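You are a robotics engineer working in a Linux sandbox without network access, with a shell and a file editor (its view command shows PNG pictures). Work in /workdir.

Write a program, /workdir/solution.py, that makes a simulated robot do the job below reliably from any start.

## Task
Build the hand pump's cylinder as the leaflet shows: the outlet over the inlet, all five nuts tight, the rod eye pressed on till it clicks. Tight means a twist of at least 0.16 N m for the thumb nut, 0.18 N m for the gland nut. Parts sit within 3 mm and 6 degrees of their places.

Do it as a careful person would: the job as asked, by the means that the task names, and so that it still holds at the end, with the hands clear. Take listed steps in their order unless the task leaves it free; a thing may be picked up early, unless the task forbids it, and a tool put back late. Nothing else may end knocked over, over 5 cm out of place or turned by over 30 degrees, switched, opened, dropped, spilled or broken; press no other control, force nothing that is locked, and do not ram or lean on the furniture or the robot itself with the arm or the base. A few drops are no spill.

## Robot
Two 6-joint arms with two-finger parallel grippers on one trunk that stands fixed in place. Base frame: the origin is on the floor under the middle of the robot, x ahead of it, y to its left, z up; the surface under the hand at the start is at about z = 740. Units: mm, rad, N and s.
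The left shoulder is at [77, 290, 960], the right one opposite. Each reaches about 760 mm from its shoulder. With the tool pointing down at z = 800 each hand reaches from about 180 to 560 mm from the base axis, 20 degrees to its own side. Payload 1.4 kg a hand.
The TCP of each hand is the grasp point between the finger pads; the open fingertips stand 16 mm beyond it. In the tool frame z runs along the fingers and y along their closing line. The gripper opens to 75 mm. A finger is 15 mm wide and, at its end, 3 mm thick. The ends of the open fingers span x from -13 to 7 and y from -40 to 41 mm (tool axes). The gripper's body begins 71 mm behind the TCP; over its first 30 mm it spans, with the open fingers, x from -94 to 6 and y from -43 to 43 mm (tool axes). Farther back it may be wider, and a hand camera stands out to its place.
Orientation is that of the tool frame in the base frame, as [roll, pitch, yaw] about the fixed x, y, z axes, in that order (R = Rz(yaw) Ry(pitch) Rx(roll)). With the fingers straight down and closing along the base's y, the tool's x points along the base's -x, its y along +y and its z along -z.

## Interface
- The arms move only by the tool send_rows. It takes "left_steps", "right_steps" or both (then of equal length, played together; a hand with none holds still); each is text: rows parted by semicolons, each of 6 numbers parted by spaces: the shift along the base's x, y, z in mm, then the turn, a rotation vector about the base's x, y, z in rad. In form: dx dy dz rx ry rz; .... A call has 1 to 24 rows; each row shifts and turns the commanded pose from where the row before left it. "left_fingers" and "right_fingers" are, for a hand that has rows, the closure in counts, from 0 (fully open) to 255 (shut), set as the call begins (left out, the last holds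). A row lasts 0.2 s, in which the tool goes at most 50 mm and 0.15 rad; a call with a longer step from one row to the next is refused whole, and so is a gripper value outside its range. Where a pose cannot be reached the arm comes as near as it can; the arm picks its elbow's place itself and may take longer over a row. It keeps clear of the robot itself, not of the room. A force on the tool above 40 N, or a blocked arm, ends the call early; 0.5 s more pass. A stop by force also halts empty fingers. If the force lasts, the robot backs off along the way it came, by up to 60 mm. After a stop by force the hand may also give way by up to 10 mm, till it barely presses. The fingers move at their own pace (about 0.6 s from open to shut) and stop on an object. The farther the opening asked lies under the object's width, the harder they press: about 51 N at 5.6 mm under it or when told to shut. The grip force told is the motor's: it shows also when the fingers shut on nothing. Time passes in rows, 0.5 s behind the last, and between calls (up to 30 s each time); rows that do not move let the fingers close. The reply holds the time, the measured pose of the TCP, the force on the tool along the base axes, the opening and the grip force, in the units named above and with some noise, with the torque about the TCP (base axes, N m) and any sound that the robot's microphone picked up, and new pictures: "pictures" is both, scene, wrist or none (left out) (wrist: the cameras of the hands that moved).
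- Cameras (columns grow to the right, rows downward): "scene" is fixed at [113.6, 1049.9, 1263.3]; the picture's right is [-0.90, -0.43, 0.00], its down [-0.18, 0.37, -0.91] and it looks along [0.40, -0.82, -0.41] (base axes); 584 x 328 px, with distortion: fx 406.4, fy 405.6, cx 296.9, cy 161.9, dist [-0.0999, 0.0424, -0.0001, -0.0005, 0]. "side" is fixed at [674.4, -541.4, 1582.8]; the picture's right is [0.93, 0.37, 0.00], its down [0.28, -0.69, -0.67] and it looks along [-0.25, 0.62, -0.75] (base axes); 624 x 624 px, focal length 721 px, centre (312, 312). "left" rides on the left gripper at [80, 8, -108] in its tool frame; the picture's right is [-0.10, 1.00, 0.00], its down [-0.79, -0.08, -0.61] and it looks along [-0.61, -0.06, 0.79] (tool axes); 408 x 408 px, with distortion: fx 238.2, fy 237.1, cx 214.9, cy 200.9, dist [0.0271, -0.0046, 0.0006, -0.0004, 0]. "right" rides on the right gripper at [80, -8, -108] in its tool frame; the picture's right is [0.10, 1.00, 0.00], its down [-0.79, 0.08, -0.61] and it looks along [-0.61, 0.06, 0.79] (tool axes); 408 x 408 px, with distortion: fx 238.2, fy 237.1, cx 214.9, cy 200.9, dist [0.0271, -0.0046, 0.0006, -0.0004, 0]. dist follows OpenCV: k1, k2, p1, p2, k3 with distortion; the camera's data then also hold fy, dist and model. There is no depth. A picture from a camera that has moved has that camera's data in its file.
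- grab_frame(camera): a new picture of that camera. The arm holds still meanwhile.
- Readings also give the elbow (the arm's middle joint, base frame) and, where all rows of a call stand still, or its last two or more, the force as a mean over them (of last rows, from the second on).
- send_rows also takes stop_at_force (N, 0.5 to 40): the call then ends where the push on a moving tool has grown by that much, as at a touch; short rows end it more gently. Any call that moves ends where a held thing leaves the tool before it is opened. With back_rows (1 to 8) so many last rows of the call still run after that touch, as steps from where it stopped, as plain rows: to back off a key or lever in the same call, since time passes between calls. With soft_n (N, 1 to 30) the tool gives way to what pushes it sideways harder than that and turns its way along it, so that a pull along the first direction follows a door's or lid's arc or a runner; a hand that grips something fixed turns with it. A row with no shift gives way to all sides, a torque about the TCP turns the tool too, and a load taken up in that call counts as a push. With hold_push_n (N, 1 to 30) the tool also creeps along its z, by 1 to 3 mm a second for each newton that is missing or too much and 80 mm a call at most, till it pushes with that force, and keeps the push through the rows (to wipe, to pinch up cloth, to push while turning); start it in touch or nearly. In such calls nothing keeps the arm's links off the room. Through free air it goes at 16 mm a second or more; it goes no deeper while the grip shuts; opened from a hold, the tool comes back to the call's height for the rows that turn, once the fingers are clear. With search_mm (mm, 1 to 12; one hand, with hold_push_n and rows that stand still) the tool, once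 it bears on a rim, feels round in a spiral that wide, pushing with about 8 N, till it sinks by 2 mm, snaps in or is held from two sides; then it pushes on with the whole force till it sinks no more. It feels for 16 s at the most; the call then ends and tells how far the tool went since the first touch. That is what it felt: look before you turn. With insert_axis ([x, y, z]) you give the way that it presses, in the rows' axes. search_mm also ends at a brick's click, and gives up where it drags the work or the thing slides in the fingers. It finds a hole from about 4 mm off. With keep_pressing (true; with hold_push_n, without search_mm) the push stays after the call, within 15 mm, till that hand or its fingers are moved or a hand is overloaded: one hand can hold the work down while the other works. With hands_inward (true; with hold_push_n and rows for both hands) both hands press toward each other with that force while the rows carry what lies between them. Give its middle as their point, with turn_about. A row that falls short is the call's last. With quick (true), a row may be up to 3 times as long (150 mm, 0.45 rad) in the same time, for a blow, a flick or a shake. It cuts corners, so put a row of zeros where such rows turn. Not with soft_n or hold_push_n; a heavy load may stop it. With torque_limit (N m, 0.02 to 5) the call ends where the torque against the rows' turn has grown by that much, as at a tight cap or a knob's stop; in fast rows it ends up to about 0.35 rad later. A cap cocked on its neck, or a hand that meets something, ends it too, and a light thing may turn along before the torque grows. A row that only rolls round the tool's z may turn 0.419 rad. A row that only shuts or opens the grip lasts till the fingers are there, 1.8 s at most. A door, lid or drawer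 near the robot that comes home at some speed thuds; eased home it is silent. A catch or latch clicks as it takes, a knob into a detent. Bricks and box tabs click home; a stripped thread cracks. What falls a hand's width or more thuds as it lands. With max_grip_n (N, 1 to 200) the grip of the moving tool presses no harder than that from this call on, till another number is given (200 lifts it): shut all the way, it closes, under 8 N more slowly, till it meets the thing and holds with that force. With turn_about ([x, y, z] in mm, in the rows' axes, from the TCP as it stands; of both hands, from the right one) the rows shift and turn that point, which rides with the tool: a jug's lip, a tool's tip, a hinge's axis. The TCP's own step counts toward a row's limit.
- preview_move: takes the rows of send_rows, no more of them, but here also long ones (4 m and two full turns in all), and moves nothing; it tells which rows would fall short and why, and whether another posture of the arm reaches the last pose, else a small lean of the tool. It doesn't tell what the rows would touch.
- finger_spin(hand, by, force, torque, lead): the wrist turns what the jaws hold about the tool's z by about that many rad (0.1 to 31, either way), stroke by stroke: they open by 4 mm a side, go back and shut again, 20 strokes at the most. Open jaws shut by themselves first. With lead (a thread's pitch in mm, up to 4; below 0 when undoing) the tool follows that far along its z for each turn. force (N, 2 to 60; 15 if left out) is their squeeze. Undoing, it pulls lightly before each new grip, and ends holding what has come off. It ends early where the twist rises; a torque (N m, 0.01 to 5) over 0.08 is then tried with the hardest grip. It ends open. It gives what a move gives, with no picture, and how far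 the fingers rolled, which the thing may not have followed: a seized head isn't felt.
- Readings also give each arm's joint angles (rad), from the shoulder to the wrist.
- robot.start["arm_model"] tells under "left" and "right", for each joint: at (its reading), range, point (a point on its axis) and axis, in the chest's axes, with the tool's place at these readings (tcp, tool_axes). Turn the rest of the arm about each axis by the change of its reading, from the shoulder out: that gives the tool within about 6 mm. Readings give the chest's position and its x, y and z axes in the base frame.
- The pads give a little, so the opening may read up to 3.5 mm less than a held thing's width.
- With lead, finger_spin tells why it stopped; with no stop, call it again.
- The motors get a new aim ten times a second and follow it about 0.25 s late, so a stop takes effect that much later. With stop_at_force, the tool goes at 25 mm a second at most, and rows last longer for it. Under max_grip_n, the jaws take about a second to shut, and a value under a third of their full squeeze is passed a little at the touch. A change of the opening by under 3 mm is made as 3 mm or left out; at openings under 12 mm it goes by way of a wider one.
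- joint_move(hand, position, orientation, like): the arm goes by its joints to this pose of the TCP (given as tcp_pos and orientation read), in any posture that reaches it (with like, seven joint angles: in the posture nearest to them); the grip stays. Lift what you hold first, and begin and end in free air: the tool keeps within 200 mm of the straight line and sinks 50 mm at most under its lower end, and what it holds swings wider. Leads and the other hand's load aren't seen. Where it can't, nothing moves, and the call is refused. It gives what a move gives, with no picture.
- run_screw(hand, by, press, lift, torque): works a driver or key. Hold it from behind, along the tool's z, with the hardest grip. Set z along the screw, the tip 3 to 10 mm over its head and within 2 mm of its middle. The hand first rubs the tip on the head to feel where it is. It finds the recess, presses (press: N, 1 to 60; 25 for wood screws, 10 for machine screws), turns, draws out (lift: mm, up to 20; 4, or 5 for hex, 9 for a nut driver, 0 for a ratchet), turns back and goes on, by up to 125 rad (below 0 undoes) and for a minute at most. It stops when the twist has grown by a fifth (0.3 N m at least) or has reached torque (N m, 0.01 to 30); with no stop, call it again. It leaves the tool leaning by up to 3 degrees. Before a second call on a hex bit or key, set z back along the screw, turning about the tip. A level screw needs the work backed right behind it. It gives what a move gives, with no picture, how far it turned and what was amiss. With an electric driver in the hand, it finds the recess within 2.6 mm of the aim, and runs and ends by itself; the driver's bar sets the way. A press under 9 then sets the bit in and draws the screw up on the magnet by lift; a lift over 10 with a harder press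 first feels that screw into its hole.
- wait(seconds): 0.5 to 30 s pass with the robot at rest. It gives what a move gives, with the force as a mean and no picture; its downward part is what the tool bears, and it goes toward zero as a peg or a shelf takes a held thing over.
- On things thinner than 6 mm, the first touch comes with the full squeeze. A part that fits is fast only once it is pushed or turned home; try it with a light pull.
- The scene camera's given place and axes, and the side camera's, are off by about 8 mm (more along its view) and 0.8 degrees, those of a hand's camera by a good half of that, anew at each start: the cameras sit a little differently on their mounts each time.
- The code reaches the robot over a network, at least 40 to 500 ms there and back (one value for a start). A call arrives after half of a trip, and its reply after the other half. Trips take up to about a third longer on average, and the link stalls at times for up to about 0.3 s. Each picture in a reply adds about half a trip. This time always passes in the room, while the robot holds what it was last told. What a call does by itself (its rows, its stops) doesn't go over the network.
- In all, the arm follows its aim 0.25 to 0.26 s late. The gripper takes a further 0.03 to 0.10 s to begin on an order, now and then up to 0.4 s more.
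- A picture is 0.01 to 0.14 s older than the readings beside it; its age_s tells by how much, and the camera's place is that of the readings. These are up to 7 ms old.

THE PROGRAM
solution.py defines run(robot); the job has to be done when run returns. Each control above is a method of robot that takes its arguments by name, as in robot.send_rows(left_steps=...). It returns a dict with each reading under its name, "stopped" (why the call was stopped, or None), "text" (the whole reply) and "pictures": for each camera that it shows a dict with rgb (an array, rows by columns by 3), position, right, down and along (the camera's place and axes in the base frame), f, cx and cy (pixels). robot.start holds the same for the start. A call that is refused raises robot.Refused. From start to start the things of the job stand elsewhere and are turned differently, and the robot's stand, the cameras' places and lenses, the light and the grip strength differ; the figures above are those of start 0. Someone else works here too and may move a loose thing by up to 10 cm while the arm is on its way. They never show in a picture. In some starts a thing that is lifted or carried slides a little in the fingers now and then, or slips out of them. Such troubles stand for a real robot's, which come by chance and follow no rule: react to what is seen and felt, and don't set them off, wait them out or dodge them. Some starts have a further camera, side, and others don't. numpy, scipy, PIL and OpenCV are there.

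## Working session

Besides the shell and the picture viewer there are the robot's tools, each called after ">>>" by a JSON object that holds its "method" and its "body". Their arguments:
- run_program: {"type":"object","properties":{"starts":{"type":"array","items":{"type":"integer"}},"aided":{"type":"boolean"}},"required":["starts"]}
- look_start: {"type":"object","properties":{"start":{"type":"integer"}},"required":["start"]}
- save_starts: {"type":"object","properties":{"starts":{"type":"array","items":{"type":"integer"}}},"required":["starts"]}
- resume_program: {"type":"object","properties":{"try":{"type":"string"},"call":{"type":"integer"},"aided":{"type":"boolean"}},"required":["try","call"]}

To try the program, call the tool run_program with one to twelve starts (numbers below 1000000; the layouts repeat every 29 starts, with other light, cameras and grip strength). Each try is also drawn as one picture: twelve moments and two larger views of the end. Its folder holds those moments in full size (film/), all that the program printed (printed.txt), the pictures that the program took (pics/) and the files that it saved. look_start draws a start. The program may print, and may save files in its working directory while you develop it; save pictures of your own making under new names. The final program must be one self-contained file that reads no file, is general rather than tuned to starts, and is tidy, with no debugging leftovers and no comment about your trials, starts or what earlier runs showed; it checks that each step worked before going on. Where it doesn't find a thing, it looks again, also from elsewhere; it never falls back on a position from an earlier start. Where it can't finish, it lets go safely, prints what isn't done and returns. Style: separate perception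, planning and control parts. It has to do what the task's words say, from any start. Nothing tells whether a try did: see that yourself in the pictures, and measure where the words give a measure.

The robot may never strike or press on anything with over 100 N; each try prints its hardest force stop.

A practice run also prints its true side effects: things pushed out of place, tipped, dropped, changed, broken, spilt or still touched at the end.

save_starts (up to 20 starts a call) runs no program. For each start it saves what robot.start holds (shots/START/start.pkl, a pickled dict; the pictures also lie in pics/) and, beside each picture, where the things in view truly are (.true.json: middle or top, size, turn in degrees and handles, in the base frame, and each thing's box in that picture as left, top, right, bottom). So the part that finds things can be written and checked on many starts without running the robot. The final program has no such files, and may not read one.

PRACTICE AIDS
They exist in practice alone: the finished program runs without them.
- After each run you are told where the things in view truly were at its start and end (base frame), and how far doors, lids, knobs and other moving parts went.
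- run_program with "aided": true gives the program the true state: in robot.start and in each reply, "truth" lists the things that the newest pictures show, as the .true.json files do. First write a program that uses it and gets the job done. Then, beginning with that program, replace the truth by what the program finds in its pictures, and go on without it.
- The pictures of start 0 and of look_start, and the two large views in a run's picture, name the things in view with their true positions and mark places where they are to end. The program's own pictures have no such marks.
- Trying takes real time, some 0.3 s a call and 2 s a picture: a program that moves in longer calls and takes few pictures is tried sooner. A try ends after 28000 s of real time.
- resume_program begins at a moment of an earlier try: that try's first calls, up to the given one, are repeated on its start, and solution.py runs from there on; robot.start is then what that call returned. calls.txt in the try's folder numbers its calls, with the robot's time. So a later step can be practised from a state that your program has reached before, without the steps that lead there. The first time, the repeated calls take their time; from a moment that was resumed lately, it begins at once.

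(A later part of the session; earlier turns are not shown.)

```bash
cd /workdir; cat src/e_plan.py
```

```text
# ======================================================================================
# Planning: clearance, paths, viewpoints, grasps and the moves of parts
# ======================================================================================

MAIN = "left"  # the hand that builds; the other one hands parts on by way of the table

# How a part is taken: the point between the pads (y > 0: by its wall), its width there,
# how far the fingertips go past that point, and the squeeze. The foot is taken by a rod.
Grip = namedtuple("Grip", "point width depth squeeze")
GRIPS = {
    "foot": Grip((0, 0, 150), 5.6, 9, 60),
    "ball": Grip((0, 0, 9.3), 19, 6, 20),
    "barrel seal": Grip((0, 25.7, 2), 5.4, 3.0, 15),
    "barrel": Grip((0, 0, 108), 54, 7, 45),
    "piston": Grip((0, 0, 135), 10, 10, 50),
    "disc": Grip((0, 0, 2), 38, 3.0, 12),
    "head": Grip((0, 0, 28.5), 20, 8, 60),
    "thumb nut": Grip((0, 0, 9.5), 22, 5.5, 35),
    "gland seal": Grip((0, 0, 2.5), 20, 2.5, 12),
    "gland nut": Grip((0, 0, 10), 29, 6.5, 35),
    "buffer": Grip((0, 0, 5.5), 24, 3.5, 18),
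    "eye": Grip((0, 0, 8.5), 18, 6, 50),
    "lump": Grip((0, 0, 9), 32, 5, 20),
    "outlet": Grip((0, 0, 63), 11.2, 7, 6),
}
AZIMUTHS = np.radians(np.arange(-180, 180, 10.0))
SLANTS = np.radians([0, 10, -10, 20, -20, 30, -30, 38, 45, 50, 57, -57, 70, -70, 80, 90, -90,
                     110, -110, 122, -122, 135, -135])
WAIST_SLANTS = np.radians([-50, -70, -90, 70, 90, 110, 122, 135])  # a lying piston can also be taken near its body
STAND = [block((-200, 182), (-450, 450), (0, 874)), block((-200, 107), (-160, 160), (0, 965))] + [
    Tube(74, -200, 40, frame=pose(arm_base(hand))) for hand in SIDE]
PARK = {hand: pose(arm_base(hand) + [188, 69 * side, 10], tool_axes(0.35 * side)) for hand, side in SIDE.items()}
JOINT_MARGIN = 0.035  # kept from the limits, for the commands that lead the joints
TRAVEL_MARGIN, HOVER, LANE, MOVE_PRICE = 12.0, 32.0, 76.0, 1.5

# A pose for a part, reached from so far above. Slant prices the fingers' angle to the part's axis;
# by the angle rock the part may be tipped as it is let go.
Goal = namedtuple("Goal", "pose rise price slant rock", defaults=(HOVER, 0.0, 0.0, 0.0))
Holds = namedtuple("Holds", "cost tools opening")  # each by slant and azimuth
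Grasp = namedtuple("Grasp", "hand start hold opening rise")  # the part's pose: start as it lies, hold in the tool


class Mishap(Exception):
    """A step cannot be planned or did not work."""


def release_opening(kind):
    """How far the fingers open in the pump; with the ball they are between two rods."""
    return GRIPS[kind].width + (4 if kind == "ball" else 7)


def link_spheres(hand, q):
    """Spheres along the arm's links and round the wrist's motor, for each row of joint angles."""
    points, spins, _ = chain(hand, q)
    elbow, fore, wrist = (points[..., k, None, :] for k in (2, 3, 4))
    centres = np.concatenate([elbow + np.linspace(0, 1, 6)[:, None] * (fore - elbow), (fore + wrist) / 2,
                              wrist + np.array([[0], [50], [80]]) * SIDE[hand] * spins[..., 4, None, :]], -2)
    return centres, np.full(centres.shape[-2], 44.0)


def robot_distance(hand, centres, radii):
    """The least distance of spheres from the trunk and from the other arm, which is parked."""
    links = link_spheres(OTHER[hand], joints_for(OTHER[hand], PARK[OTHER[hand]]))[0]
    palm = apply(PARK[OTHER[hand]], [[0, 0, -10], [-44, 0, -70], [40, 0, -115], [-44, 0, -140]])
    gaps = norm(centres[..., None, :] - np.vstack([links, palm])).min(-1) - 85
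    trunk = np.min([part.distance(centres.reshape(-1, 3)) for part in STAND], 0).reshape(gaps.shape)
    return (np.minimum(gaps, trunk) - radii).min(-1)


def own_distance(hand, q):
    """How far the hand's camera and fingertips stay from their own upper arm."""
    points, _, T = chain(hand, q)
    upper = points[:, None, 1] + np.linspace(0, 1, 6)[:, None] * (points[:, None, 2] - points[:, None, 1])
    return norm(apply(T, [[83, 0, -116], [0, 0, 0]])[:, :, None] - upper[:, None]).min((1, 2)) - 72


def sweep(a, b):
    """About how far the hand goes between two sets of joint angles."""
    return abs(b - a) @ [500, 450, 400, 250, 220, 70]


def lane_distance(points, start, ends):
    """How near level points come to the lines from a start to each of the ends."""
    way, offsets = (ends - start)[..., None, :2], (points - start)[:, :2]
    length = norm(way) + 1e-6
    gone = np.clip((offsets * way).sum(-1) / length, np.minimum(25, length), length)
    return norm(offsets - way * (gone / length)[..., None])


class Paths:
    """Where an arm can be, and how it gets there. Like all planning it moves nothing."""

    def __init__(self, world):
        self.world, self.random = world, np.random.default_rng(1)

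    def joints(self, hand, T):
        return self.world.arms[hand].joints(T)

    def obstacle_distance(self, points, skip):
        distance = np.min([points[:, 2] - TABLE] + [solid.distance(points) for solid in self.world.fixtures], 0)
        x, y, z = points.T.copy()
        for thing in self.world.things:
            if thing not in skip and thing.carrier not in skip:
                T = self.world.pose_of(thing)
                extent = apply(T, thing.surface)
                low, high = extent.min(0) - 60, extent.max(0) + [60, 60, 25 + 35 * (extent[:, 2].max() > TABLE + 60)]
                near = np.flatnonzero((z < high[2]) & (x > low[0]) & (x < high[0]) & (y > low[1]) & (y < high[1]))
                if len(near):
                    local = apply(inverse(T), points[near])
                    distance[near] = np.min([distance[near]] + [s.distance(local) for s in thing.shapes], 0)
        return distance

    def clearance(self, hand, q, width, skip=(), carried=None):
        """For each row of joint angles, how far hand, arm and carried points stay from all else.

        The fingertips may come close to what lies under them.
        """
        q = np.atleast_2d(q)
        if len(q) > 100:
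            return np.concatenate([self.clearance(hand, half, width, skip, carried) for half in np.array_split(q, 2)])
        if not len(q):
            return np.zeros(0)
        spheres, tools = hand_spheres(hand, round(width)), self.world.arms[hand].tool(q)
        skip = list(skip) + self.world.held_by(hand)
        if carried is not None:
            spheres = np.vstack([spheres, np.c_[carried, np.zeros(len(carried))]])
        links, link_radii = link_spheres(hand, q)
        centres = np.concatenate([apply(tools, spheres[:, :3]), links], 1)
        radii = np.r_[spheres[:, 3], link_radii]
        gaps = self.obstacle_distance(centres.reshape(-1, 3), skip).reshape(len(q), -1) - radii
        tips = np.flatnonzero(spheres[:, 2] > 5)
        raised = self.obstacle_distance(centres[:, tips].reshape(-1, 3) + 9 * EZ, skip).reshape(len(q), -1)
        gaps[:, tips] = np.where(gaps[:, tips] > 0.2, raised, gaps[:, tips] - 0.2)
        coarse = np.r_[0, np.flatnonzero(radii > 15), np.flatnonzero(radii == 6)[::5]]
        return np.min([gaps.min(1), robot_distance(hand, centres[:, coarse], radii[coarse]), own_distance(hand, q)], 0)

    def route(self, hand, start, goal, widths, lowest=TABLE, margin=TRAVEL_MARGIN):
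        """Joint angles to pass through, clear of everything at each of the openings; loads stay over the table."""
        held, model = self.world.held_by(hand), self.world.arms[hand]
        carried = apply(held[0].local, held[0].surface) if held else None

        def clearance(q):
            return np.min([self.clearance(hand, q, width, carried=carried) for width in widths], 0)

        ends = np.minimum(clearance([start, goal]) - 1, margin)
        lowest = min(lowest, model.tool(np.array([start, goal]))[:, 2, 3].min()) - 8

        def is_clear(a, b):
            q = a + np.linspace(0, 1, 2 + int(sweep(a, b) / 18))[:, None] * (b - a)
            needed = np.minimum(np.minimum(ends[0] + 0.05 * sweep(start, q), ends[1] + 0.05 * sweep(goal, q)), margin)
            return (model.tool(q)[:, 2, 3] > lowest).all() and (clearance(q) >= needed).all()

        nodes, known = np.array([start, goal]), {}
        for scatter in (0.0, 0.12, 0.25, 0.4, 0.6):
            if scatter:
                t = self.random.choice([0, 0, 0.3, 0.5, 0.7, 1, 1], (80, 1))
                new = start + t * (goal - start) + scatter * self.random.normal([0, -0.8, 0, 0, 0, 0], 0.7, (80, 6))
                new = np.vstack([self.joints(hand, shifted(model.tool(nodes[:2]), 250 * scatter * EZ)), new])
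                new = new[joint_room(new) > JOINT_MARGIN]
                if held and scatter < 0.5:
                    new = new[self.world.room_at(origin(model.tool(new))) > 30]
                nodes = np.vstack([nodes, new[clearance(new) > margin + 4][:20]])
            lengths = sweep(nodes[:, None], nodes[None]) + 40
            for _ in range(70):
                for (i, j), clear in known.items():
                    lengths[i, j] = lengths[j, i] = lengths[i, j] if clear else np.inf
                before = shortest_path(lengths, indices=1, return_predecessors=True)[1]
                if before[0] < 0:
                    break
                order = [0]
                while order[-1] != 1:
                    order.append(before[order[-1]])
                for leg in zip(order, order[1:]):
                    if leg not in known:
                        known[leg] = is_clear(*nodes[list(leg)])
                    if not known[leg]:
                        break
                else:
                    return nodes[order]
        if margin > 5:
            return self.route(hand, start, goal, widths, lowest, 5.0)
        raise Mishap(f"no clear path for the {hand} arm")

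    def viewpoint(self, point, eyes, hands, lowest, slope=0.6, distance=200.0):
        """The hand and joint angles for a look at a point: at about this slope, and not from where the eyes were."""
        turns = np.array(list(itertools.product(np.arange(-1.6, 1.7, 0.4), np.arange(-0.6, 1.0, 0.2), (-0.4, 0, 0.4))))
        spots = np.array([[30, 0, 60], [20, 0, 100], [5, 0, 140], [-50, 0, 130], [-20, 0, 200], [-90, 0, 200],
                          [-60, 0, 280], [-170, 0, 260]], float)  # where the point lies in the tool frame
        options = []
        for hand in hands:
            yaw = heading(hand, point)
            R = about(about(EZ, yaw) @ EX, turns[:, 2]) @ tool_axes(yaw, turns[:, 1], turns[:, 0])
            tools = (pose(point, R)[:, None] @ pose(-spots)).reshape(-1, 4, 4)
            q, rays = self.joints(hand, tools), origin(tools @ self.world.arms[hand].mount()) - point
            cost = (abs(norm(rays) - distance) / 70 + 2.5 * abs(np.arccos(unit(rays)[:, 2]) - slope)
                    + sweep(self.world.readings[hand].joints, q) / 700
                    + sum(3 * np.exp(-(norm(unit(rays) - unit(eye - point)) / 0.45) ** 2) for eye in eyes))
            able = (joint_room(q) > JOINT_MARGIN) & (tools[:, 2, 3] > lowest) & (rays[:, 2] + point[2] > lowest)
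            options += [(cost[i], hand, q[i], point + rays[i]) for i in np.flatnonzero(able)]
        hidden = []
        for _, hand, q, eye in sorted(options, key=lambda option: option[0])[:400]:
            if self.clearance(hand, q, 75)[0] > 20:
                if not self.world.screened(point, eye):
                    return hand, q
                hidden.append((hand, q))
        if hidden:
            return hidden[0]
        raise Mishap("no place to look from")


class Planner(Paths):
    """Which part goes where next, and how it is held."""

    def __init__(self, world):
        super().__init__(world)
        self.site = None  # where the foot is still to go
        self.failures = []  # tool poses at which a part was not got

    def columns(self, hand, tools, rise, margin=JOINT_MARGIN):
        """The joint angles on the way straight down to each tool pose, and the cost of these postures."""
        q = self.joints(hand, shifted(tools[..., None, :, :], np.array([0, 0.15, 0.45, 1])[:, None] * rise * EZ))
        room = joint_room(q).min(-1)
        cost = 3 * np.exp(-room.clip(margin) / 0.06) + 0.6 * abs(q[..., 0, 4] - np.pi / 2) + 0.2 * abs(q[..., 0, 5])
        return q, np.where(room > margin, cost + 10 * np.maximum(0.9 - q[..., 0, 2], 0), np.inf)

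    def crowding(self, hand, q, width, skip):
        """The cost of how near each such way down comes to other things."""
        gap = self.clearance(hand, q[:, 0], width, skip)
        for level in range(1, q.shape[1]):
            gap[gap > 1.5] = np.minimum(gap[gap > 1.5], self.clearance(hand, q[gap > 1.5, level], width, skip))
        return np.where(gap > 1.5, 6 * np.exp(-abs(gap) / 3.5), np.inf)

    def holds(self, hand, kind, goal, skip):
        """The ways to hold a part that is at a goal. Of a round part only the best at each slant is sought."""
        grip, T = GRIPS[kind], goal.pose
        level = np.arctan2(T[2, 1], T[2, 0]) if abs(T[2, 2]) < 0.99 else 0.0
        azimuth, slant = np.meshgrid(AZIMUTHS + level, np.r_[SLANTS, WAIST_SLANTS if kind == "piston" else []])
        waist, lying = np.arange(len(slant))[:, None] >= len(SLANTS), abs(T[2, 2]) < 0.5
        R = axes(T) @ tool_axes(azimuth, slant)
        points = apply(T, about(EZ, azimuth) @ np.array(grip.point, float) - 80 * waist[..., None] * EZ)
        pitch = np.arctan2(-R[..., 2, 0], -R[..., 2, 2])
        R = R @ about(EY, np.clip(pitch - np.clip(pitch, -0.52, 0.77), -goal.rock, goal.rock))
        down, lean = np.maximum(-R[..., 2, 2], 0.01), abs(R[..., 2, 1])
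        along = -0.5 - np.clip(R[..., 2, 0] / 0.5, -1, 1) * (4 if grip.depth < 4 else 1.5) * (kind != "ball")
        corner = np.minimum(*((x - along) * R[..., 2, 0] for x in FINGER[0, 1:3]))
        floor = T[2, 3] + HEAD_PLATE if kind == "head" else self.world.floor_under(points)
        depth = np.minimum(grip.depth, (points[..., 2] + corner - floor - 0.8) / down)
        tools = pose(points, R) @ pose(np.stack([-along, 0 * along, depth - 16], -1))
        q, posture = self.columns(hand, tools, goal.rise)
        posture += 0.8 * (1 - down) + 3 * lean + goal.slant * slant ** 2
        for F in self.failures:
            posture += 5 * np.exp(-(norm(origin(tools) - origin(F)) / 22) ** 2) * (R[..., 1] @ F[:3, 1]) ** 8
        lowest = (apply(tools, [[83, 0, -116], [-88, 0, -55], [-58, 0, -40]])[..., 2] - [22, 9, 6]).min(-1)
        square = lean < (0.7 if lying and kind in (*LARGE, "outlet") else 0.36)
        needed = (lean >= 0.36) * (grip.width + 4 + 2 * depth * lean) / np.sqrt(1.001 - lean ** 2)  # to pass the part
        pending = np.isfinite(posture) & (down > 0.1) & square & (depth > 0) & (lowest > TABLE) & (lying | ~waist)
        cost, opening, batch = np.full(posture.shape, np.inf), np.zeros(posture.shape), 1
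        while pending.any():
            now = pending & (np.argsort(np.argsort(np.where(pending, posture, np.inf))) < batch)
            pending &= ~now
            for spare, price in ((20, 0.0), (14, 0.3), (7, 1.0))[kind in SEALS:]:
                now &= (cost > posture + price) & (grip.width + spare > needed)
                new = posture[now] + price + self.crowding(hand, q[now], grip.width + spare, skip)
                opening[now] = np.where(new < cost[now], grip.width + spare, opening[now])
                cost[now] = np.minimum(new, cost[now])
            if kind not in KEYED:
                pending &= posture < cost.min(1, keepdims=True) - 0.5
            batch *= 4
        return Holds(cost, tools, opening)

    def resting_goal(self, kind, T, price=0.0, rock=0.0):
        """A pose on the table, reached from above the part's top."""
        top = apply(T, SURFACE[kind])[:, 2].max() - apply(T, GRIPS[kind].point)[2]
        return Goal(T, max(HOVER, top + GRIPS[kind].depth + 14), price, rock=rock * (kind not in LARGE))

    def free_places(self, thing, hand, radius, count, reach=390):
        """Places for a part, clear of all else and of the foot's way, that suit this hand and the main one."""
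        world, places = self.world, GRID[::6, ::6].reshape(-1, 3)
        others = np.vstack([apply(world.pose_of(other), other.surface) for other in world.things
                            if other is not thing and other.kind != "board"] + [world.shunned]
                           + [solid.surface(10.0) for solid in world.fixtures])
        foot = origin(world.the("foot").local)
        pump = foot if self.site is None else self.site
        gap = np.min([KDTree(others[:, :2]).query(places[:, :2])[0], abs(world.off_board(places)) + 8,
                      world.room_at(places) - 20, lane_distance(places, foot, pump) - LANE], 0) - radius
        tall = KDTree(np.vstack([others[others[:, 2] > TABLE + 60], pump + ROD_PLACES])[:, :2]).query(places[:, :2])[0]
        shadow = lane_distance(pump[None], arm_base(MAIN), places)[:, 0]
        cost = (sum(((reach_of(name, places) - reach) / 90) ** 2 for name in {hand, MAIN})
                + 3 * np.exp(-abs(gap) / 20) + 10 * np.exp(-tall / 45) + 6 * np.exp(-shadow / 50)
                + 2 * np.exp((250 - places[:, 0]) / 30) + norm(places - world.middle_of(thing)) / 500)
        cost[gap < 15], found = np.inf, []
        while len(found) < count and np.isfinite(cost.min()):
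            found.append(places[cost.argmin()])
            cost[norm(places - found[-1]) < 55] = np.inf
        return found

    def stopovers(self, thing, hands, tilt):
        """Goals on the table for a part with its axis at this angle, in degrees, to the vertical."""
        kind, lying = thing.kind, tilt % 180 > 0
        turns = np.arange(0, 360, 45 if lying else 90 if kind in KEYED else 360)
        radius = norm((SURFACE[kind] - MIDDLE[kind]) * [1, 1, lying]).max()
        places = [place for hand in hands for reach in ((440, 520) if tilt else (390,))
                  for place in self.free_places(thing, hand, radius, 1 if lying else 2 if kind in KEYED else 4, reach)]
        return [self.resting_goal(kind, self.world.resting(kind, R, place), tilt / 30, 0.22) for place in places
                for R in about(EZ, np.radians(turns)) @ about(EY, np.radians(tilt))]

    def refuges(self, thing, hand):
        """Goals for putting a held part down: as it can rest, or else as it is turned now."""
        R = axes(self.world.pose_of(thing))
        return [goal for tilt in RESTS.get(thing.kind, (0,)) for goal in self.stopovers(thing, [hand], tilt)] + [
            self.resting_goal(thing.kind, self.world.resting(thing.kind, R, place), 20.0)
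            for place in self.free_places(thing, hand, norm(thing.surface - MIDDLE[thing.kind]).max(), 3)]

    def next_move(self, thing, goals=(), skip=()):
        """The first move on the cheapest way to the goals, or, without goals, out of the way.

        Gives the grasp, and the stopover on the table if the part cannot go there at once.
        """
        kind, T, skip = thing.kind, self.world.pose_of(thing), [thing, *skip]
        flipped = end_for_end(kind, T)
        starts = [self.resting_goal(kind, S) for S in [T] + [flipped] * int(kind in TWO_WAY and tilt_of(T) > 0.5)]
        nodes, holds, leaving, arriving = [], [], [], []

        def priced(node, hands):
            found = {hand: self.holds(hand, kind, node, skip) for hand in hands}
            cost = np.array([found[hand].cost if hand in hands else found[MAIN].cost + np.inf for hand in SIDE])
            return found, cost if kind in KEYED else cost.min(2, keepdims=True)

        def include(new, hands):
            for node in new:
                found, cost = priced(node, hands)
                if kind == "ball" and new is goals:
                    cost[:] = cost.min((1, 2), keepdims=True)
                nodes.append(node)
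                holds.append(found)
                arriving.append(cost)
                tipped = node.rock and tilt_of(node.pose) > 0.5
                leaving.append(priced(node._replace(rock=0.0), hands)[1] if tipped else cost)

        include(starts, SIDE)
        include(goals, [MAIN])
        takers = [hand for hand in SIDE if any(np.isfinite(found[hand].cost).any() for found in holds[:len(starts)])]
        best, fixed = (np.inf,), len(nodes)
        for stage, tilt in enumerate((None,) + RESTS.get(kind, (0,)) if takers else ()):
            if tilt is not None:
                include(self.stopovers(thing, takers, tilt), {MAIN, *takers})
            legs = np.array([(cost + arriving).min((1, 2, 3)) for cost in leaving])
            legs += MOVE_PRICE * (2 if kind == "ball" else 1)
            to_go = np.array([node.price + (0 if goals else found[MAIN].cost.min())
                              for node, found in zip(nodes, holds)])
            to_go[:len(starts)] = to_go[fixed if goals else len(nodes):] = np.inf
            for _ in range(3 if goals else 0):
                to_go[fixed:] = np.minimum(to_go, (legs + to_go).min(1))[fixed:]
            total = (legs + to_go)[:len(starts)]
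            best = total.min(), *np.unravel_index(total.argmin(), total.shape)
            if best[0] < 4.5 + 7 * stage:
                break
        if not np.isfinite(best[0]):
            raise Mishap(f"no way to move the {kind}")
        _, start, end = best
        both = np.array([holds[start][hand].cost for hand in SIDE]) + arriving[end]
        side, *way = np.unravel_index(both.argmin(), both.shape)
        hand, way = list(SIDE)[side], tuple(way)
        found, S = holds[start][hand], starts[start].pose
        self.dbg = best[0], np.degrees(np.r_[SLANTS, WAIST_SLANTS + 0.004][way[0]]), found.cost[way]
        grasp = Grasp(hand, S, inverse(found.tools[way]) @ S, found.opening[way], starts[start].rise)
        return grasp, nodes[end] if end >= fixed else None

    def placing(self, hand, thing, goals):
        """The best of the goals for a part as it is held now, turned and tipped as suits the arm."""
        kind, best = thing.kind, (np.inf, None)
        for goal in goals:
            spins = np.zeros(1) if kind in KEYED or 0.5 < tilt_of(goal.pose) < 2.6 else np.radians(np.arange(0, 360, 5))
            rolls = np.zeros(1) if kind in KEYED or len(spins) > 1 else AZIMUTHS
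            level = pose(origin(goal.pose), about(EZ, spins) @ axes(goal.pose) @ about(EZ, rolls))
            for share in (0, 1, -1, 0.85, -0.85, 0.5, -0.5) if goal.rock else (0,):
                price = goal.price + 0.7 * abs(share)
                if price < best[0]:
                    tipped = about(thing.local[1, :3], share * goal.rock)
                    poses = level @ pose(MIDDLE[kind], tipped) @ pose(-MIDDLE[kind])
                    cost = price + self.placing_cost(hand, thing, poses @ inverse(thing.local), goal.rise)
                    if cost.min() < best[0]:
                        best = cost.min(), goal._replace(pose=poses[cost.argmin()])
        if best[1] is None:
            raise Mishap(f"the {kind} cannot be placed as it is held")
        self.dbg = best[0]
        return best[1]

    def placing_cost(self, hand, thing, tools, rise):
        """The cost of coming down to each tool pose with a part, or as near to it as the fingertips allow."""
        tips = apply(tools, [[FINGER[0, 1], 0, 16], [FINGER[0, 2], 0, 16]])
        lift = np.maximum(3, 2 + (self.world.floor_under(tips) - tips[..., 2]).max(-1))
        q, cost = self.columns(hand, shifted(tools, lift[:, None] * EZ), rise - 3, -0.02)
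        able, widths = np.isfinite(cost), (GRIPS[thing.handle].width - 2, release_opening(thing.handle))
        cost[able] += np.maximum(*(self.crowding(hand, q[able], width, [thing]) for width in widths))
        return cost

    def taking_cost(self, thing, skip=()):
        goal = self.resting_goal(thing.kind, self.world.pose_of(thing))
        return min(self.holds(hand, thing.kind, goal, [thing, *skip]).cost.min() for hand in SIDE)

    def raking(self, thing):
        """How the shut fingers lie on a far part's top edge, and the way by which they draw it nearer."""
        points, middle = apply(thing.local, thing.surface), self.world.middle_of(thing)
        hand = min(SIDE, key=lambda hand: reach_of(hand, middle))
        yaw = heading(hand, middle)
        outward = about(EZ, yaw) @ EX
        edge = points[(points @ (0.5 * outward + EZ)).argmax()] - middle
        tip = middle + (edge @ outward + 5) * outward + (edge[2] - 1) * EZ
        pitch, roll = np.radians(np.mgrid[46:68:2, -90:91:180]).reshape(2, -1)
        tools = pose(tip, tool_axes(yaw, pitch, roll)) @ pose([2, 0, -16])
        way, cost = (660 - reach_of(hand, middle)) * outward, np.zeros(len(tools))
        for shift in (0 * way, way):
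            q, posture = self.columns(hand, shifted(tools, shift), 25)
            cost += posture
            cost[np.isfinite(cost)] += self.crowding(hand, q[np.isfinite(cost)], 0, [thing])
        if not np.isfinite(cost.min()):
            raise Mishap(f"the {thing.kind} is out of reach")
        return Grasp(hand, thing.local, inverse(tools[cost.argmin()]) @ thing.local, 0, 25), way

    def outlet_grasp(self, head):
        """The grasp of the head's pipe, with room to lift it until the head hangs free."""
        goal = Goal(head.local @ OUTLET.frame, 120.0)
        hand, found = min(((hand, self.holds(hand, "outlet", goal, [])) for hand in SIDE),
                          key=lambda pair: pair[1].cost.min())
        way = np.unravel_index(found.cost.argmin(), found.cost.shape)
        self.dbg = found.cost[way], np.degrees(SLANTS[way[0]]), found.tools[way][2, 1]
        if not np.isfinite(found.cost[way]):
            raise Mishap("no way to turn the head over")
        return Grasp(hand, head.local, inverse(found.tools[way]) @ head.local, found.opening[way], goal.rise)

    def site_cost(self, places):
        """How ill a place suits the building: it must be on the table, and the arm must reach high over it."""
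        r, room = reach_of(MAIN, places), self.world.room_at(places)
        cost = (((r - 315) / 30) ** 4 + (np.maximum(85 - room, 0) / 16) ** 2 + 3 * np.exp((250 - places[..., 0]) / 15)
                + 3 * np.maximum(-0.45 - heading(MAIN, places), 0))
        return np.where((room > 38) & (r < 385), cost, np.inf)

    def choose_site(self):
        """Sets where the foot is to go, if anywhere; gives the parts in its way, the easiest first."""
        world, start = self.world, origin(self.world.the("foot").local)
        places = GRID[::3, ::3].reshape(-1, 3)
        places = places[self.site_cost(places) < 40]
        lanes = start + np.linspace(0.3, 1, 8)[:, None, None] * (places - start)
        places = places[(world.off_board(lanes) > LANE).all(0)]
        cost, blocked, prices = self.site_cost(places) + norm(places - start) / 100 + 4, {}, {}
        for solid in world.fixtures:
            cost[solid.distance(places) < 150] = np.inf
        for thing in world.loose():
            points = apply(thing.local, thing.surface)
            shadow = places + 45 * unit((places - arm_base(MAIN)) * [1, 1, 0])
            blocked[thing] = ((lane_distance(points, start, places).min(1) < LANE)
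                              | (norm((shadow - world.middle_of(thing))[:, :2]) < 105))
            if blocked[thing].any():
                prices[thing] = min(self.taking_cost(thing), 25) + (4 if thing.kind in LARGE else 2.5)
                cost += prices[thing] * blocked[thing]
        if not len(places) or cost.min() >= self.site_cost(start):
            self.site = None
            return []
        self.site = places[cost.argmin()]
        return sorted((thing for thing in blocked if blocked[thing][cost.argmin()]), key=prices.get)

    def towing_grasp(self):
        """The grasp of a leading rod by which the foot is drawn to its site."""
        foot, best = self.world.the("foot"), (np.inf, None)
        way = (self.site - origin(foot.local)) * [1, 1, 0]
        for place in ROD_PLACES:
            trailing = 1 - unit(axes(foot.local) @ place) @ unit(way)
            if trailing < 0.9:
                rod = foot.local @ pose(place)
                here = self.holds(MAIN, "foot", Goal(rod, 42.0, slant=1.5), [])
                cost = here.cost + self.holds(MAIN, "foot", Goal(shifted(rod, way), 42.0), [foot]).cost + 6 * trailing
                at = np.unravel_index(cost.argmin(), cost.shape)
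                if cost[at] < best[0]:
                    self.dbg = cost[at], np.degrees(SLANTS[at[0]]), trailing
                    hold = inverse(here.tools[at]) @ foot.local
                    best = cost[at], Grasp(MAIN, foot.local, hold, here.opening[at], 42.0)
        if best[1] is None:
            raise Mishap("no way to move the foot")
        return best[1]

    def seat_goals(self, kind, place):
        """Where a part may be let go in the pump; one that is dropped in goes as low as the rods allow."""
        seat, foot = SEATS[kind], self.world.the("foot").local
        heights = np.linspace(seat.release, 140, 6) if kind in DROPPED else [seat.release]
        rock = 0.95 * (kind == "ball")
        return [Goal(foot @ pose(place + z * EZ), seat.above - z, (z - seat.release) / 6, seat.slant, rock)
                for z in heights]
```

```bash
cd /workdir; cat src/h_task.py
```

```text
# ======================================================================================
# Control: fitting a part and turning a nut
# ======================================================================================


class Fitting:
    """Brings the part that the main hand holds over the pump down into its place."""

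    def __init__(self, hands, thing, goal):
        self.hands, self.world, self.arm, self.thing = hands, hands.world, hands.arms[MAIN], thing
        self.foot, self.seat = self.world.the("foot"), SEATS[thing.kind]
        self.place = goal  # in the foot's frame
        self.hold, self.done = thing.local, False

    def pose_at(self, z):
        """The part's pose in the foot's frame; one that goes on the piston's rod first aims at that rod's end."""
        point = origin(self.place)
        if self.seat.above > PISTON_TOP and z > self.seat.entry - 4:
            point = apply(self.world.the("piston").local, 2 * MIDDLE["piston"])
        return pose(point * [1, 1, 0] + z * EZ, axes(self.place))

    def tool(self, z):
        return self.foot.local @ self.pose_at(z) @ inverse(self.thing.local)

    def height(self):
        return (inverse(self.foot.local) @ self.world.pose_of(self.thing))[2, 3]

    def offset(self):
        """How far the part is beside its way down."""
        return origin(self.world.pose_of(self.thing)) - origin(self.foot.local @ self.pose_at(self.height()))

    def in_line(self):
        return norm(self.offset()) < 5 and tilt_of(self.world.pose_of(self.thing)) < 0.2

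    def is_on(self):
        return self.height() < self.seat.entry - (2 if self.thing.kind in NUTS else 7) and self.in_line()

    def check_hold(self):
        if not self.hands.holds(self.arm, self.thing.kind):
            raise Mishap(f"the {self.thing.kind} left the fingers over the pump")

    def touching(self, motion, *arguments, **options):
        """Makes a motion in which the part may bear on the pump, and looks at where both then are."""
        world = self.world
        world.loosen(self.thing, 0.15, 0.005, 0.005)
        world.loosen(self.foot, [0.1, 0.1, 0], 0, 0.001)
        stopped = motion(*arguments, look=True, **options)
        T = inverse(self.foot.local) @ self.world.pose_of(self.thing)  #DBG
        log("    ", motion.__name__, origin(T), np.degrees(T[:2, 2]).round(1), self.arm.reply[MAIN + "_force"], self.arm.width, stopped or "")
        self.check_hold()
        if stopped:
            raise Mishap(f"the {self.thing.kind} was stopped on its way in: {stopped}")

    def wander(self, radius):
        """Slides the part round in a spiral on what it rests on, turning it to and fro if it is not round."""
        rows, bulk = np.arange(23.0), 2 if self.thing.kind in KEYED else 1
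        reach = bulk * radius * np.minimum(rows / 4, (22 - rows) / 18)
        ways = about(EZ, self.hands.planner.random.uniform(0, 7) + rows) @ EX
        motions = reach[:, None] * np.c_[ways, np.outer(np.sin(0.7 * rows), EZ) * (bulk - 1) / 150]
        path = self.arm.reachable(nudged(self.tool(self.height() - 1.5), motions))
        self.touching(self.arm.drive, path, free=False, force=1.5 * bulk)

    def sight_rod(self):
        """Finds the end of the piston's rod, which is free to lean, before the held part hides it."""
        piston = self.world.the("piston")
        self.world.place(piston, pose(SEATS["piston"].rest * EZ), [0.3, 0.3, 0.6], 0.007, 0, self.foot)
        self.arm.line(self.tool(PISTON_TOP + 28), 8.0, look=True, free=False)
        self.world.place(piston, piston.local, 0.03, 0.0006, 0, self.foot)
        log("    rod", apply(piston.local, 2 * MIDDLE["piston"]))

    def aim(self, z, aside):
        """Brings the part to a height, ready to go on down; gives the shift of the commands that this needs."""
        arm, bias = self.arm, aside
        for attempt in range(9):
            if norm(self.thing.local[:3, 2] - self.hold[:3, 2]) > 0.35:
                raise Mishap(f"the {self.thing.kind} has turned in the fingers")
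            arm.line(self.tool(z + 10), 7.0, free=False)
            arm.poise(shifted(self.tool(z + 10), bias), shifted(self.tool(z - 2), bias))
            arm.line(shifted(self.tool(z), bias), 5.0, look=True)
            self.check_hold()
            miss = self.offset() - aside
            log("    miss", miss, self.height() - z)
            if norm(miss) < 0.75 + 0.15 * attempt:
                break
            bias = bias - np.clip(miss + min(self.height() - z, 0) * EZ, -2.5, 2.5) / (1.5 + attempt / 2)
        return bias * [1, 1, 0]

    def slides_to(self, z):
        """Whether a part that seems to have entered goes on down to a height under a light push."""
        if self.height() > z - 0.5:
            self.touching(self.arm.press, [self.tool(z)] * 6, -3 * EZ, 1.0)
        return self.height() < z

    def enter(self, entry, sink=2.0):
        """Aims the part just above a rod's end or an opening, then tries and feels round; gives whether it went on.

        Later tries are made nearer to the camera and farther from it, for it judges that direction least well.
        """
        arm, kind = self.arm, self.thing.kind
        for tries, shift in enumerate((0, 0, 1.3, -1.3, 2.4, -2.4)):
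            if kind in ("disc", "head"):
                self.sight_rod()
            bias = self.aim(entry + (7 if kind == "barrel" else 3), shift * unit(arm.tool()[:3, 0] * [1, 1, 0]))
            self.touching(arm.line, shifted(self.tool(entry - 3.5), bias), 3.0, free=False)
            if self.height() > entry - 2:
                force = 4 if kind in SNUG else min(self.seat.push, 4 + 3 * tries, 13)
                self.touching(arm.press, [self.tool(entry - 3)] * 6, -force * EZ, 1.0)
            for radius in (1.8, 2.5 + 0.2 * tries):
                if self.height() > entry - 2:
                    self.wander(radius)
                hopeful = kind == "barrel" or (kind in SNUG and self.height() < entry - 0.7 + 0.3 * tries)
                if hopeful and self.push(entry - 10, 3) and self.is_on():
                    return True
            if kind == "barrel" and self.height() > entry + 2.5:  # it stands on the seal
                return False
            miss = norm(self.offset())
            if kind not in SNUG and miss < 9 and self.height() < entry - (sink if miss < 2.3 else 2):
                if kind in NUTS or self.slides_to(entry - 5):
                    return True
                entry = self.height() + 0.3
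        return False

    def push(self, goal, margin=2.5):
        """Pushes the part down to a height or a snap, harder while it stays behind; gives whether it got there."""
        arm, kind, seat, bias = self.arm, self.thing.kind, self.seat, np.zeros(3)
        force, step, stalls, arm.heard = 0.0, 8.0, 0, ""
        for _ in range(30):
            z = self.height()
            if kind == "eye" and any(sound in arm.heard for sound in ("snap", "click")):
                return True
            unguided = kind in SNUG and z > seat.entry - 3
            if z < goal + 0.8 or stalls > 1 or (kind in SNUG and z > seat.entry - 7 and not self.in_line()):
                break
            to, most = max(z - step, goal - 1), seat.push * (0.8 if unguided else 1)
            poses = [shifted(self.tool(level), bias) for level in np.r_[np.linspace(z, to, 5), to]]
            self.touching(arm.press, poses, -force * EZ, 1.0)
            gone, drift = z - self.height(), (origin(arm.tool()) - origin(self.tool(z))) * [1, 1, 0]
            log("       force", force)
            if unguided:
                bias = bias - unit(drift) * max(0.8 * norm(drift) - 1, 0)
            stalls += gone < 0.5 and force >= most * (0.45 if z < goal + margin else 1)
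            force = np.clip(force + np.clip(0.5 * (self.height() - to) + 3 * (gone < 1), -5, 6), 0, most)
            step = np.clip(2 * gone, 2, 20)
        return self.height() < goal + margin

    def feel_rod_end(self):
        """The height that is read when a nut lies on its rod's end, off the middle."""
        aside = 4 * self.arm.tool()[:3, 1]
        self.arm.line(shifted(self.tool(ROD_TOP + 10), aside), 6.0, free=False)
        self.touching(self.arm.line, shifted(self.tool(ROD_TOP - 3), aside), 3.0, free=False)
        first = self.height()
        self.touching(self.arm.press, [shifted(self.tool(first - 1), aside)] * 6, -2 * EZ, 1.0)
        return min(self.height() + 0.2, (first + self.height()) / 2)

    def lever_seal(self, low_side):
        """Lowers the barrel's rim into the loop of the hanging seal, and pushes the seal's high side off the boss."""
        arm, planner, spins = self.arm, self.hands.planner, np.radians(np.arange(-90, 91, 15))
        places = pose(origin(self.place), about(EZ, spins) @ axes(self.place))
        q = planner.joints(MAIN, shifted(self.foot.local @ places @ inverse(self.thing.local), 16 * low_side + 17 * EZ))
        able = np.flatnonzero(joint_room(q) > 0.1)
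        if len(able):
            room = np.minimum(planner.clearance(MAIN, q[able], arm.width), 5) - abs(spins[able])
            self.place = places[able[room.argmax()]]
            log("    lever", low_side, room.max())
        arm.line(shifted(self.tool(80), 16 * low_side), 10.0)
        self.hands.descend(arm, lambda: shifted(self.tool(60), 16 * low_side), 16, [1.3, 1.3, 3.5], 4, True)
        self.touching(arm.line, shifted(self.tool(BOSS_TOP + 1.5), 16 * low_side), 3.0, free=False)
        self.touching(arm.line, shifted(self.tool(BOSS_TOP + 1.5), -3 * low_side), 1.2, free=False)
        arm.rise(20, 8.0, free=False)

    def start_barrel(self):
        """Gets the barrel on the boss, once the seal is seen to lie round that."""
        seal, place, steep = self.world.the("barrel seal"), self.place, 0.35
        for _ in range(12):
            self.arm.line(self.tool(80), 10.0, look=True, free=False)
            self.world.choose(self.arm.view, seal, SEAL_POSES, 1.0, 0.05)
            if tilt_of(seal.local) > steep:
                self.lever_seal(unit(self.world.pose_of(seal)[:3, 2] * [1, 1, 0]))
                steep += 0.13
            elif self.place is not place:
                self.place = place
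            elif self.enter(BOSS_TOP):
                return True
            else:
                steep = 0.3
        return False

    def start(self):
        """Gets the part on its rod or into its opening; gives whether it is."""
        if self.thing.kind == "thumb nut":
            return self.enter(self.feel_rod_end(), 0.9)
        return self.start_barrel() if self.thing.kind == "barrel" else self.enter(self.seat.entry)

    def insert(self):
        seat, kind, arm = self.seat, self.thing.kind, self.arm
        if kind in DROPPED:
            z = self.place[2, 3]
            arm.line(self.tool(z + 16), 8.0, look=True, free=False)
            self.hands.descend(arm, lambda: self.tool(z), 16, [0.35, 0.35, 2.4] if z > 80 else [2, 2, 4], 16, True)
            return self.check_hold()
        if kind == "gland seal":
            arm.set_grip(0, 35)
        if not (self.is_on() or self.start()):
            raise Mishap(f"the {kind} does not go on")
        self.thing.guided = kind == "piston"
        if kind == "gland seal":
            self.push(seat.release)
            if self.height() > seat.release + 8:  # the next part can take it that far
                raise Mishap(f"the {kind} does not go down")
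        elif kind == "eye":
            if not self.push(seat.release - 12) and self.height() > seat.release + 1:
                raise Mishap("the eye does not click home")
        elif kind != "thumb nut":
            for radius in np.arange(2.0, 3.5, 0.2):
                if self.push(seat.release, {"piston": 14, "buffer": 5}.get(kind, 2.5)):
                    return
                self.wander(radius)
            raise Mishap(f"the {kind} does not go down")

    def release(self):
        """Lets go, and draws the hand up clear of the pump."""
        arm, thing, z = self.arm, self.thing, self.height()
        falls = self.done and (self.seat.rest < self.seat.release or thing.kind == "piston")
        if thing.kind not in DROPPED:
            arm.line(arm.tool(), free=False)
        arm.set_grip(release_opening(thing.kind))
        if thing.kind == "ball":
            self.place = pose()
        self.world.place(thing, self.pose_at(self.seat.rest if falls else z), [0.4, 0.4, 1.5], 0.006, 0.02, self.foot)
        if thing.kind == "barrel seal":
            self.world.loosen(thing, [1, 1, 4], 0.2)
        if thing.kind in DRIVES and self.done:
            driven, height = DRIVES[thing.kind]
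            self.world.place(self.world.the(driven), pose(height * EZ), 0.5, 0.006, 0, self.foot)
        if thing.kind == "head":
            piston = self.world.the("piston")
            self.world.place(piston, pose(piston.local[2, 3] * EZ), [0.3, 0.3, 1], 0.002, 0, self.foot)
        tips = apply(arm.tool(), 16 * EZ)[2] - TABLE
        clear = max(self.seat.above + 12 * (thing.kind in DROPPED), z + 2 * MIDDLE[thing.kind][2] + 14)
        arm.rise(clear - tips, 8.0, look=True, free=False)
        if not self.done:
            heights = np.arange(z + 3, min(z, self.seat.rest) - 3, -3)
            self.world.choose(arm.view, thing, [self.pose_at(height) for height in heights], 1.0, 0.006)
        fit = arm.fits.get(thing)  #DBG
        log("  released", fit and (fit.quality.round(2), fit.surprise.round(1), fit.count), origin(thing.local))

    def retake(self):
        """Grips a part again that was left half way down."""
        thing, T = self.thing, self.world.pose_of(self.thing)
        self.world.place(thing, T, 1.0, 0.006, 0.01)
        rise = max(self.seat.above - self.height(), HOVER + 10)
        self.hands.grip(thing, Grasp(MAIN, T, self.hold, release_opening(thing.kind) + 4, rise))

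    def run(self):
        """A part that is on is never pulled off again, for it would take the others with it."""
        kind = self.thing.kind
        try:
            self.insert()
            self.done = True
        except Mishap as mishap:
            if not self.is_on() and (kind not in DROPPED or self.hands.holds(self.arm, kind)):
                self.arm.rise(max(5.0, self.seat.above - self.height()), 8.0, free=False)
                raise
            print(f"{mishap}.")
            self.done = kind in DROPPED + ("disc", "buffer", "thumb nut")
        self.release()


class Spanner:
    """Turns a nut that sits on its thread with the main hand's fingers, stroke by stroke."""

    def __init__(self, hands, nut):
        self.hands, self.world, self.arm, self.nut = hands, hands.world, hands.arms[MAIN], nut
        self.grip, self.opening = GRIPS[nut.kind], GRIPS[nut.kind].width + 9
        yaws, best = heading(MAIN, self.world.middle_of(nut)) + np.radians(np.arange(-130, 131, 5.0)), (0,)
        for self.pitch in np.radians([0, 10, 20]):
            q = hands.planner.joints(MAIN, self.tool(yaws))
            able = joint_room(q) > 0.04
            able[able] = hands.planner.clearance(MAIN, q[able], self.opening, [nut]) > 3
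            stretch = yaws[largest_patch(able)]
            if len(stretch) > best[0] + 3:
                best = len(stretch), self.pitch, stretch[-1], stretch[0]
        if best[0] < 8:
            raise Mishap(f"no room to turn the {nut.kind}")
        _, self.pitch, self.first, self.last = best
        log("  spanner", self.pitch, self.first - self.last)

    def tool(self, yaw, rise=0.0):
        point = apply(self.world.pose_of(self.nut), self.grip.point) + np.asarray(rise)[..., None] * EZ
        return pose(point, tool_axes(yaw, self.pitch)) @ pose([0.5, 0, self.grip.depth - 17])

    def yaw(self):
        closing = self.arm.tool()[:3, 1]
        middle = (self.first + self.last) / 2
        return middle + wrap(np.arctan2(closing[1], closing[0]) - np.pi / 2 - middle)

    def swing(self, to, step, opening, lead=0.0, force=0.0, **options):
        """Sets the fingers, then rolls the hand round the nut; it sinks by the lead for each turn."""
        arm, start = self.arm, self.yaw()
        turned = (to - start) * np.r_[np.linspace(0, 1, 2 + int(abs(to - start) / step))[1:], 1]
        commands = arm.led(arm.reachable(self.tool(start + turned, lead * turned / (2 * np.pi))))[0]
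        commands -= force * jacobian(MAIN, commands[-1])[2] / 1000 / STIFFNESS
        return arm.send(np.vstack([arm.command(), commands]), opening, quick=step > 0.14, **options)

    def __enter__(self):
        self.hands.travel(MAIN, self.tool(self.first, 45), opening=self.opening, look=True)
        self.hands.descend(self.arm, lambda: self.tool(self.first), 25, [0.9, 0.9, 1.6])
        return self

    def __exit__(self, *error):
        self.arm.set_grip(self.opening)
        self.world.loosen(self.world.the("foot"), [0.5, 0.5, 0], 0, 0.02)
        self.arm.rise(45, 8.0, look=True, free=False)

    def stroke(self, angle, step, squeeze, force, twist):
        """Grips the nut and turns it, then goes back open; gives how far it turned if the twist stopped it."""
        arm, world, start = self.arm, self.world, self.yaw()
        world.loosen(self.nut, [0.05, 0.05, 0.6], 0.003)
        world.loosen(world.the("head"), 0.03, 0.002)
        world.loosen(world.the("foot"), [0.1, 0.1, 0], 0, 0.005)
        arm.set_grip(0, squeeze)
        if not self.hands.holds(arm, self.nut.kind):
            raise Mishap(f"the {self.nut.kind} is not between the fingers")
        foot = world.the("foot").local  #DBG
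        stopped = self.swing(max(self.last, start - angle), step, None, 1.0, force, torque_limit=twist)
        turned = start - self.yaw()
        slipped = arm.reply[MAIN + "_wrist_torque"][2] > twist + 0.11
        torque = arm.reply[MAIN + "_wrist_torque"], arm.reply[MAIN + "_force"], arm.width  #DBG
        arm.set_grip(self.opening)
        if stopped:
            arm.hold_here()
            world.loosen(world.the("foot"), [1, 1, 0], 0, 0.03)
        self.swing(self.first, 0.4, None, look=True)
        log("    stroke", self.nut.local[2, 3], turned, *torque, (stopped or "")[-30:], motion_between(foot, world.the("foot").local)[[0, 1, 5]], np.degrees(world.the("head").local[:2, 2]))
        return turned if "torque" in (stopped or "") else 0.0 if slipped else None

    def run_down(self, goal):
        """Spins the nut down to a height with a light grip, bearing on it until its thread has caught."""
        start = self.nut.local[2, 3]
        for count in range(30):
            height = self.nut.local[2, 3]
            if height < goal + 0.3:
                return
            force = 0 if count > 1 and height < start - 1.5 else 2.5 + count / 3
            if self.stroke(np.inf, 0.4, 14, force, 0.14) is not None and self.nut.local[2, 3] < goal + 2:
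                return
        raise Mishap(f"the {self.nut.kind} does not run down")

    def tighten(self, twist):
        """Turns the nut on by less than a turn; gives whether it soon withstood the twist."""
        turned = self.stroke(2.3, 0.11, 35, 8.0, twist)
        if turned is None:
            self.stroke(2.3, 0.11, 35, 8.0, twist)
        return turned is not None and turned < 0.9


# ======================================================================================
# The task
# ======================================================================================

TWIST = {"thumb nut": 0.16, "gland nut": 0.18}  # N m
SPARE_TWIST = 0.07
NUT_SEATS = {"thumb nut": HEAD_PLATE, "gland nut": 27.0}  # over the head's underside
CROSSWISE = (0, 2, 1, 3)


class Builder(Hands):
    """Follows the leaflet, step by step; a step that goes wrong is tried again after a fresh look."""

    def __init__(self, robot):
        super().__init__(robot)
        self.fitted, self.fitting, self.site_limit = {}, None, 3.0

    def empty_hands(self):
        for hand, arm in self.arms.items():
            for thing in self.world.held_by(hand):
                self.check_hold(arm, thing)
                self.put(thing, self.planner.refuges(thing, hand))
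                thing.misses = 2  # it may not be lying as was thought

    def tidy(self):
        """Puts down what is still held, and finds again what is no longer where it was."""
        world = self.world
        self.empty_hands()
        if not world.every("board"):
            self.survey()
        if any(foot.misses > 1 for foot in world.every("foot")):
            self.find_foot()
        for thing in world.loose():
            if thing.misses > 1:
                log("  gone", thing.kind)
                self.last_seen = world.middle_of(thing)
                world.remove(thing)
        if self.last_seen is not None:
            near, self.last_seen = self.last_seen, None
            self.search(near)
        elif self.missing_large():
            self.search()
        if self.missing_large():
            raise Mishap(f"the {self.missing_large()[0]} was not found")

    def attempt(self, step, *arguments):
        for _ in range(12):
            try:
                self.tidy()
                self.place_foot()
                return step(*arguments)
            except Mishap as mishap:
                print(f"{mishap}.")
        raise Mishap("a step failed too often")

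    def place_foot(self):
        """Draws the foot to where the main hand reaches over it, after clearing its way."""
        planner, foot, arm = self.planner, self.world.the("foot"), self.arms[MAIN]
        for _ in range(12):
            if planner.site_cost(origin(foot.local)) <= self.site_limit:
                return
            in_the_way = planner.choose_site()
            log("site", planner.site, [thing.kind for thing in in_the_way])
            if in_the_way:
                self.move(in_the_way[0])
            elif planner.site is None:
                self.site_limit = planner.site_cost(origin(foot.local)) + 8
            else:
                grasp = planner.towing_grasp()
                self.close_on(foot, grasp)
                start, way = arm.tool(), (planner.site - origin(foot.local)) * [1, 1, 0]
                arm.rise(3, 3.0, free=False, force=-3.0)
                aim = way + 3 * EZ
                for _ in range(3):
                    arm.line(shifted(start, aim), 7.0, free=False, force=-3.0)
                    short = (origin(start) + way - origin(arm.tool())) * [1, 1, 0]
                    log("  tow", motion_between(shifted(start, way), arm.tool()), arm.reply[MAIN + "_force"], arm.width)
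                    if norm(short) < 6 or not self.holds(arm, "foot"):
                        break
                    aim = aim + short * min(1, 25 / norm(short))
                arm.press([shifted(start, way - short)] * 7, np.zeros(3), 1.0)
                foot.local = shifted(foot.local, (origin(arm.tool()) - origin(start)) * [1, 1, 0])
                self.world.loosen(foot, [8, 8, 0], 0, 0.2)
                self.site_limit, planner.site = planner.site_cost(planner.site) + 8, None
                arm.set_grip(grasp.opening)
                arm.rise(grasp.rise + 15, 8.0, free=False)
                self.find_foot()

    def fetch(self, kind, place):
        """Gets a part of this kind into the main hand, held so that it can go to its place."""
        world = self.world
        for _ in range(8):
            if not any(thing.kind == kind for thing in world.loose()):
                self.search()
            things = [thing for thing in world.loose() if thing.kind == kind]
            if not things:
                raise Mishap(f"no {kind} was found")
            thing = min(things, key=lambda thing: reach_of(MAIN, origin(thing.local)) + 200 * tilt_of(thing.local))
            if self.move(thing, self.planner.seat_goals(kind, place)):
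                return thing
        raise Mishap(f"the {kind} could not be brought to the pump")

    def sits(self, thing):
        """Whether the hand's camera shows a part in its place, at once or from other sides."""
        arm, eyes, point = self.arms[MAIN], [], self.world.middle_of(thing)
        while not arm.sees(thing) and len(eyes) < 3:
            eyes.append(origin(self.world.camera_of(arm.view)))
            self.view_from(*self.planner.viewpoint(point, eyes, [MAIN], self.lowest()))
            fit = arm.fits.get(thing)  #DBG
            log("  sits", fit and (fit.quality.round(2), fit.surprise.round(1), fit.count), origin(thing.local))
        return arm.sees(thing)

    def bring(self, kind, place):
        """Brings a part of this kind over its place; gives its fitting."""
        thing = self.fetch(kind, place)
        if kind == "ball":
            thing.local = pose(apply(thing.local, MIDDLE[kind]) + MIDDLE[kind], FINGERS_DOWN)
        into_foot = inverse(self.world.the("foot").local)
        return Fitting(self, thing, into_foot @ self.carry(thing, self.planner.seat_goals(kind, place)).pose)

    def install(self, kind, number=None):
        """Fits a part, or goes on with one that an earlier attempt left in the pump."""
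        if not (self.fitting and self.fitting.thing in self.world.held_by(self.world.the("foot"))):
            self.fitting = self.bring(kind, np.zeros(3) if number is None else ROD_PLACES[number])
            self.fitting.run()
        elif not self.fitting.done:
            self.fitting.retake()
            self.fitting.run()
        if not self.sits(self.fitting.thing):
            self.lose(self.fitting.thing, "is not in its place")
        if not self.fitting.done:
            raise Mishap(f"the {kind} is not yet home")
        self.fitted[kind, number], self.fitting = self.fitting.thing, None

    def run_down(self, kind, number=None):
        """Leaves a nut a little short of its seat, so that it does not pull the head askew."""
        with Spanner(self, self.fitted[kind, number]) as spanner:
            spanner.run_down(self.world.the("head").local[2, 3] + NUT_SEATS[kind] + 1.6)

    def tighten(self, kind, numbers=(None,)):
        """Goes round the nuts, turning each a little, until all in a row are found tight."""
        tight = 0
        for number in 10 * numbers:
            with Spanner(self, self.fitted[kind, number]) as spanner:
                tight = tight + 1 if spanner.tighten(TWIST[kind] + SPARE_TWIST) else 0
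            if tight == max(len(numbers), 2):
                return
        raise Mishap(f"a {kind} does not get tight")

    def steps(self):
        """The leaflet's steps: what each does, the method that does it, and its arguments."""
        steps = [("fit", self.install, (kind,)) for kind in ("ball", "barrel seal", "barrel", "piston", "disc", "head")]
        for number in CROSSWISE:
            steps += [("fit", self.install, ("thumb nut", number)), ("run down", self.run_down, ("thumb nut", number))]
        steps += [("tighten", self.tighten, ("thumb nut", CROSSWISE)), ("fit", self.install, ("gland seal",)),
                  ("fit", self.install, ("gland nut",)), ("run down", self.run_down, ("gland nut",)),
                  ("tighten", self.tighten, ("gland nut",))]
        return steps + [("fit", self.install, (kind,)) for kind in ("buffer", "eye")]

    def withdraw(self):
        """Leaves the hands empty and clear of the work."""
        for action, arguments in [(self.empty_hands, ())] + [(self.park, (hand,)) for hand in SIDE]:
            try:
                action(*arguments)
            except Mishap as mishap:
                print(f"{mishap}.")


def run(robot):
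    builder = Builder(robot)
    steps = builder.steps()
    try:
        while steps:
            builder.attempt(steps[0][1], *steps[0][2])
            steps.pop(0)
    except (Mishap, robot.Refused) as problem:
        print(f"Stopped: {problem}.")
    builder.withdraw()
    undone = ", ".join(f"{verb} {arguments[0]}" for verb, _, arguments in steps)
    print(f"Not done: {undone}." if undone else "The cylinder is built.")
```

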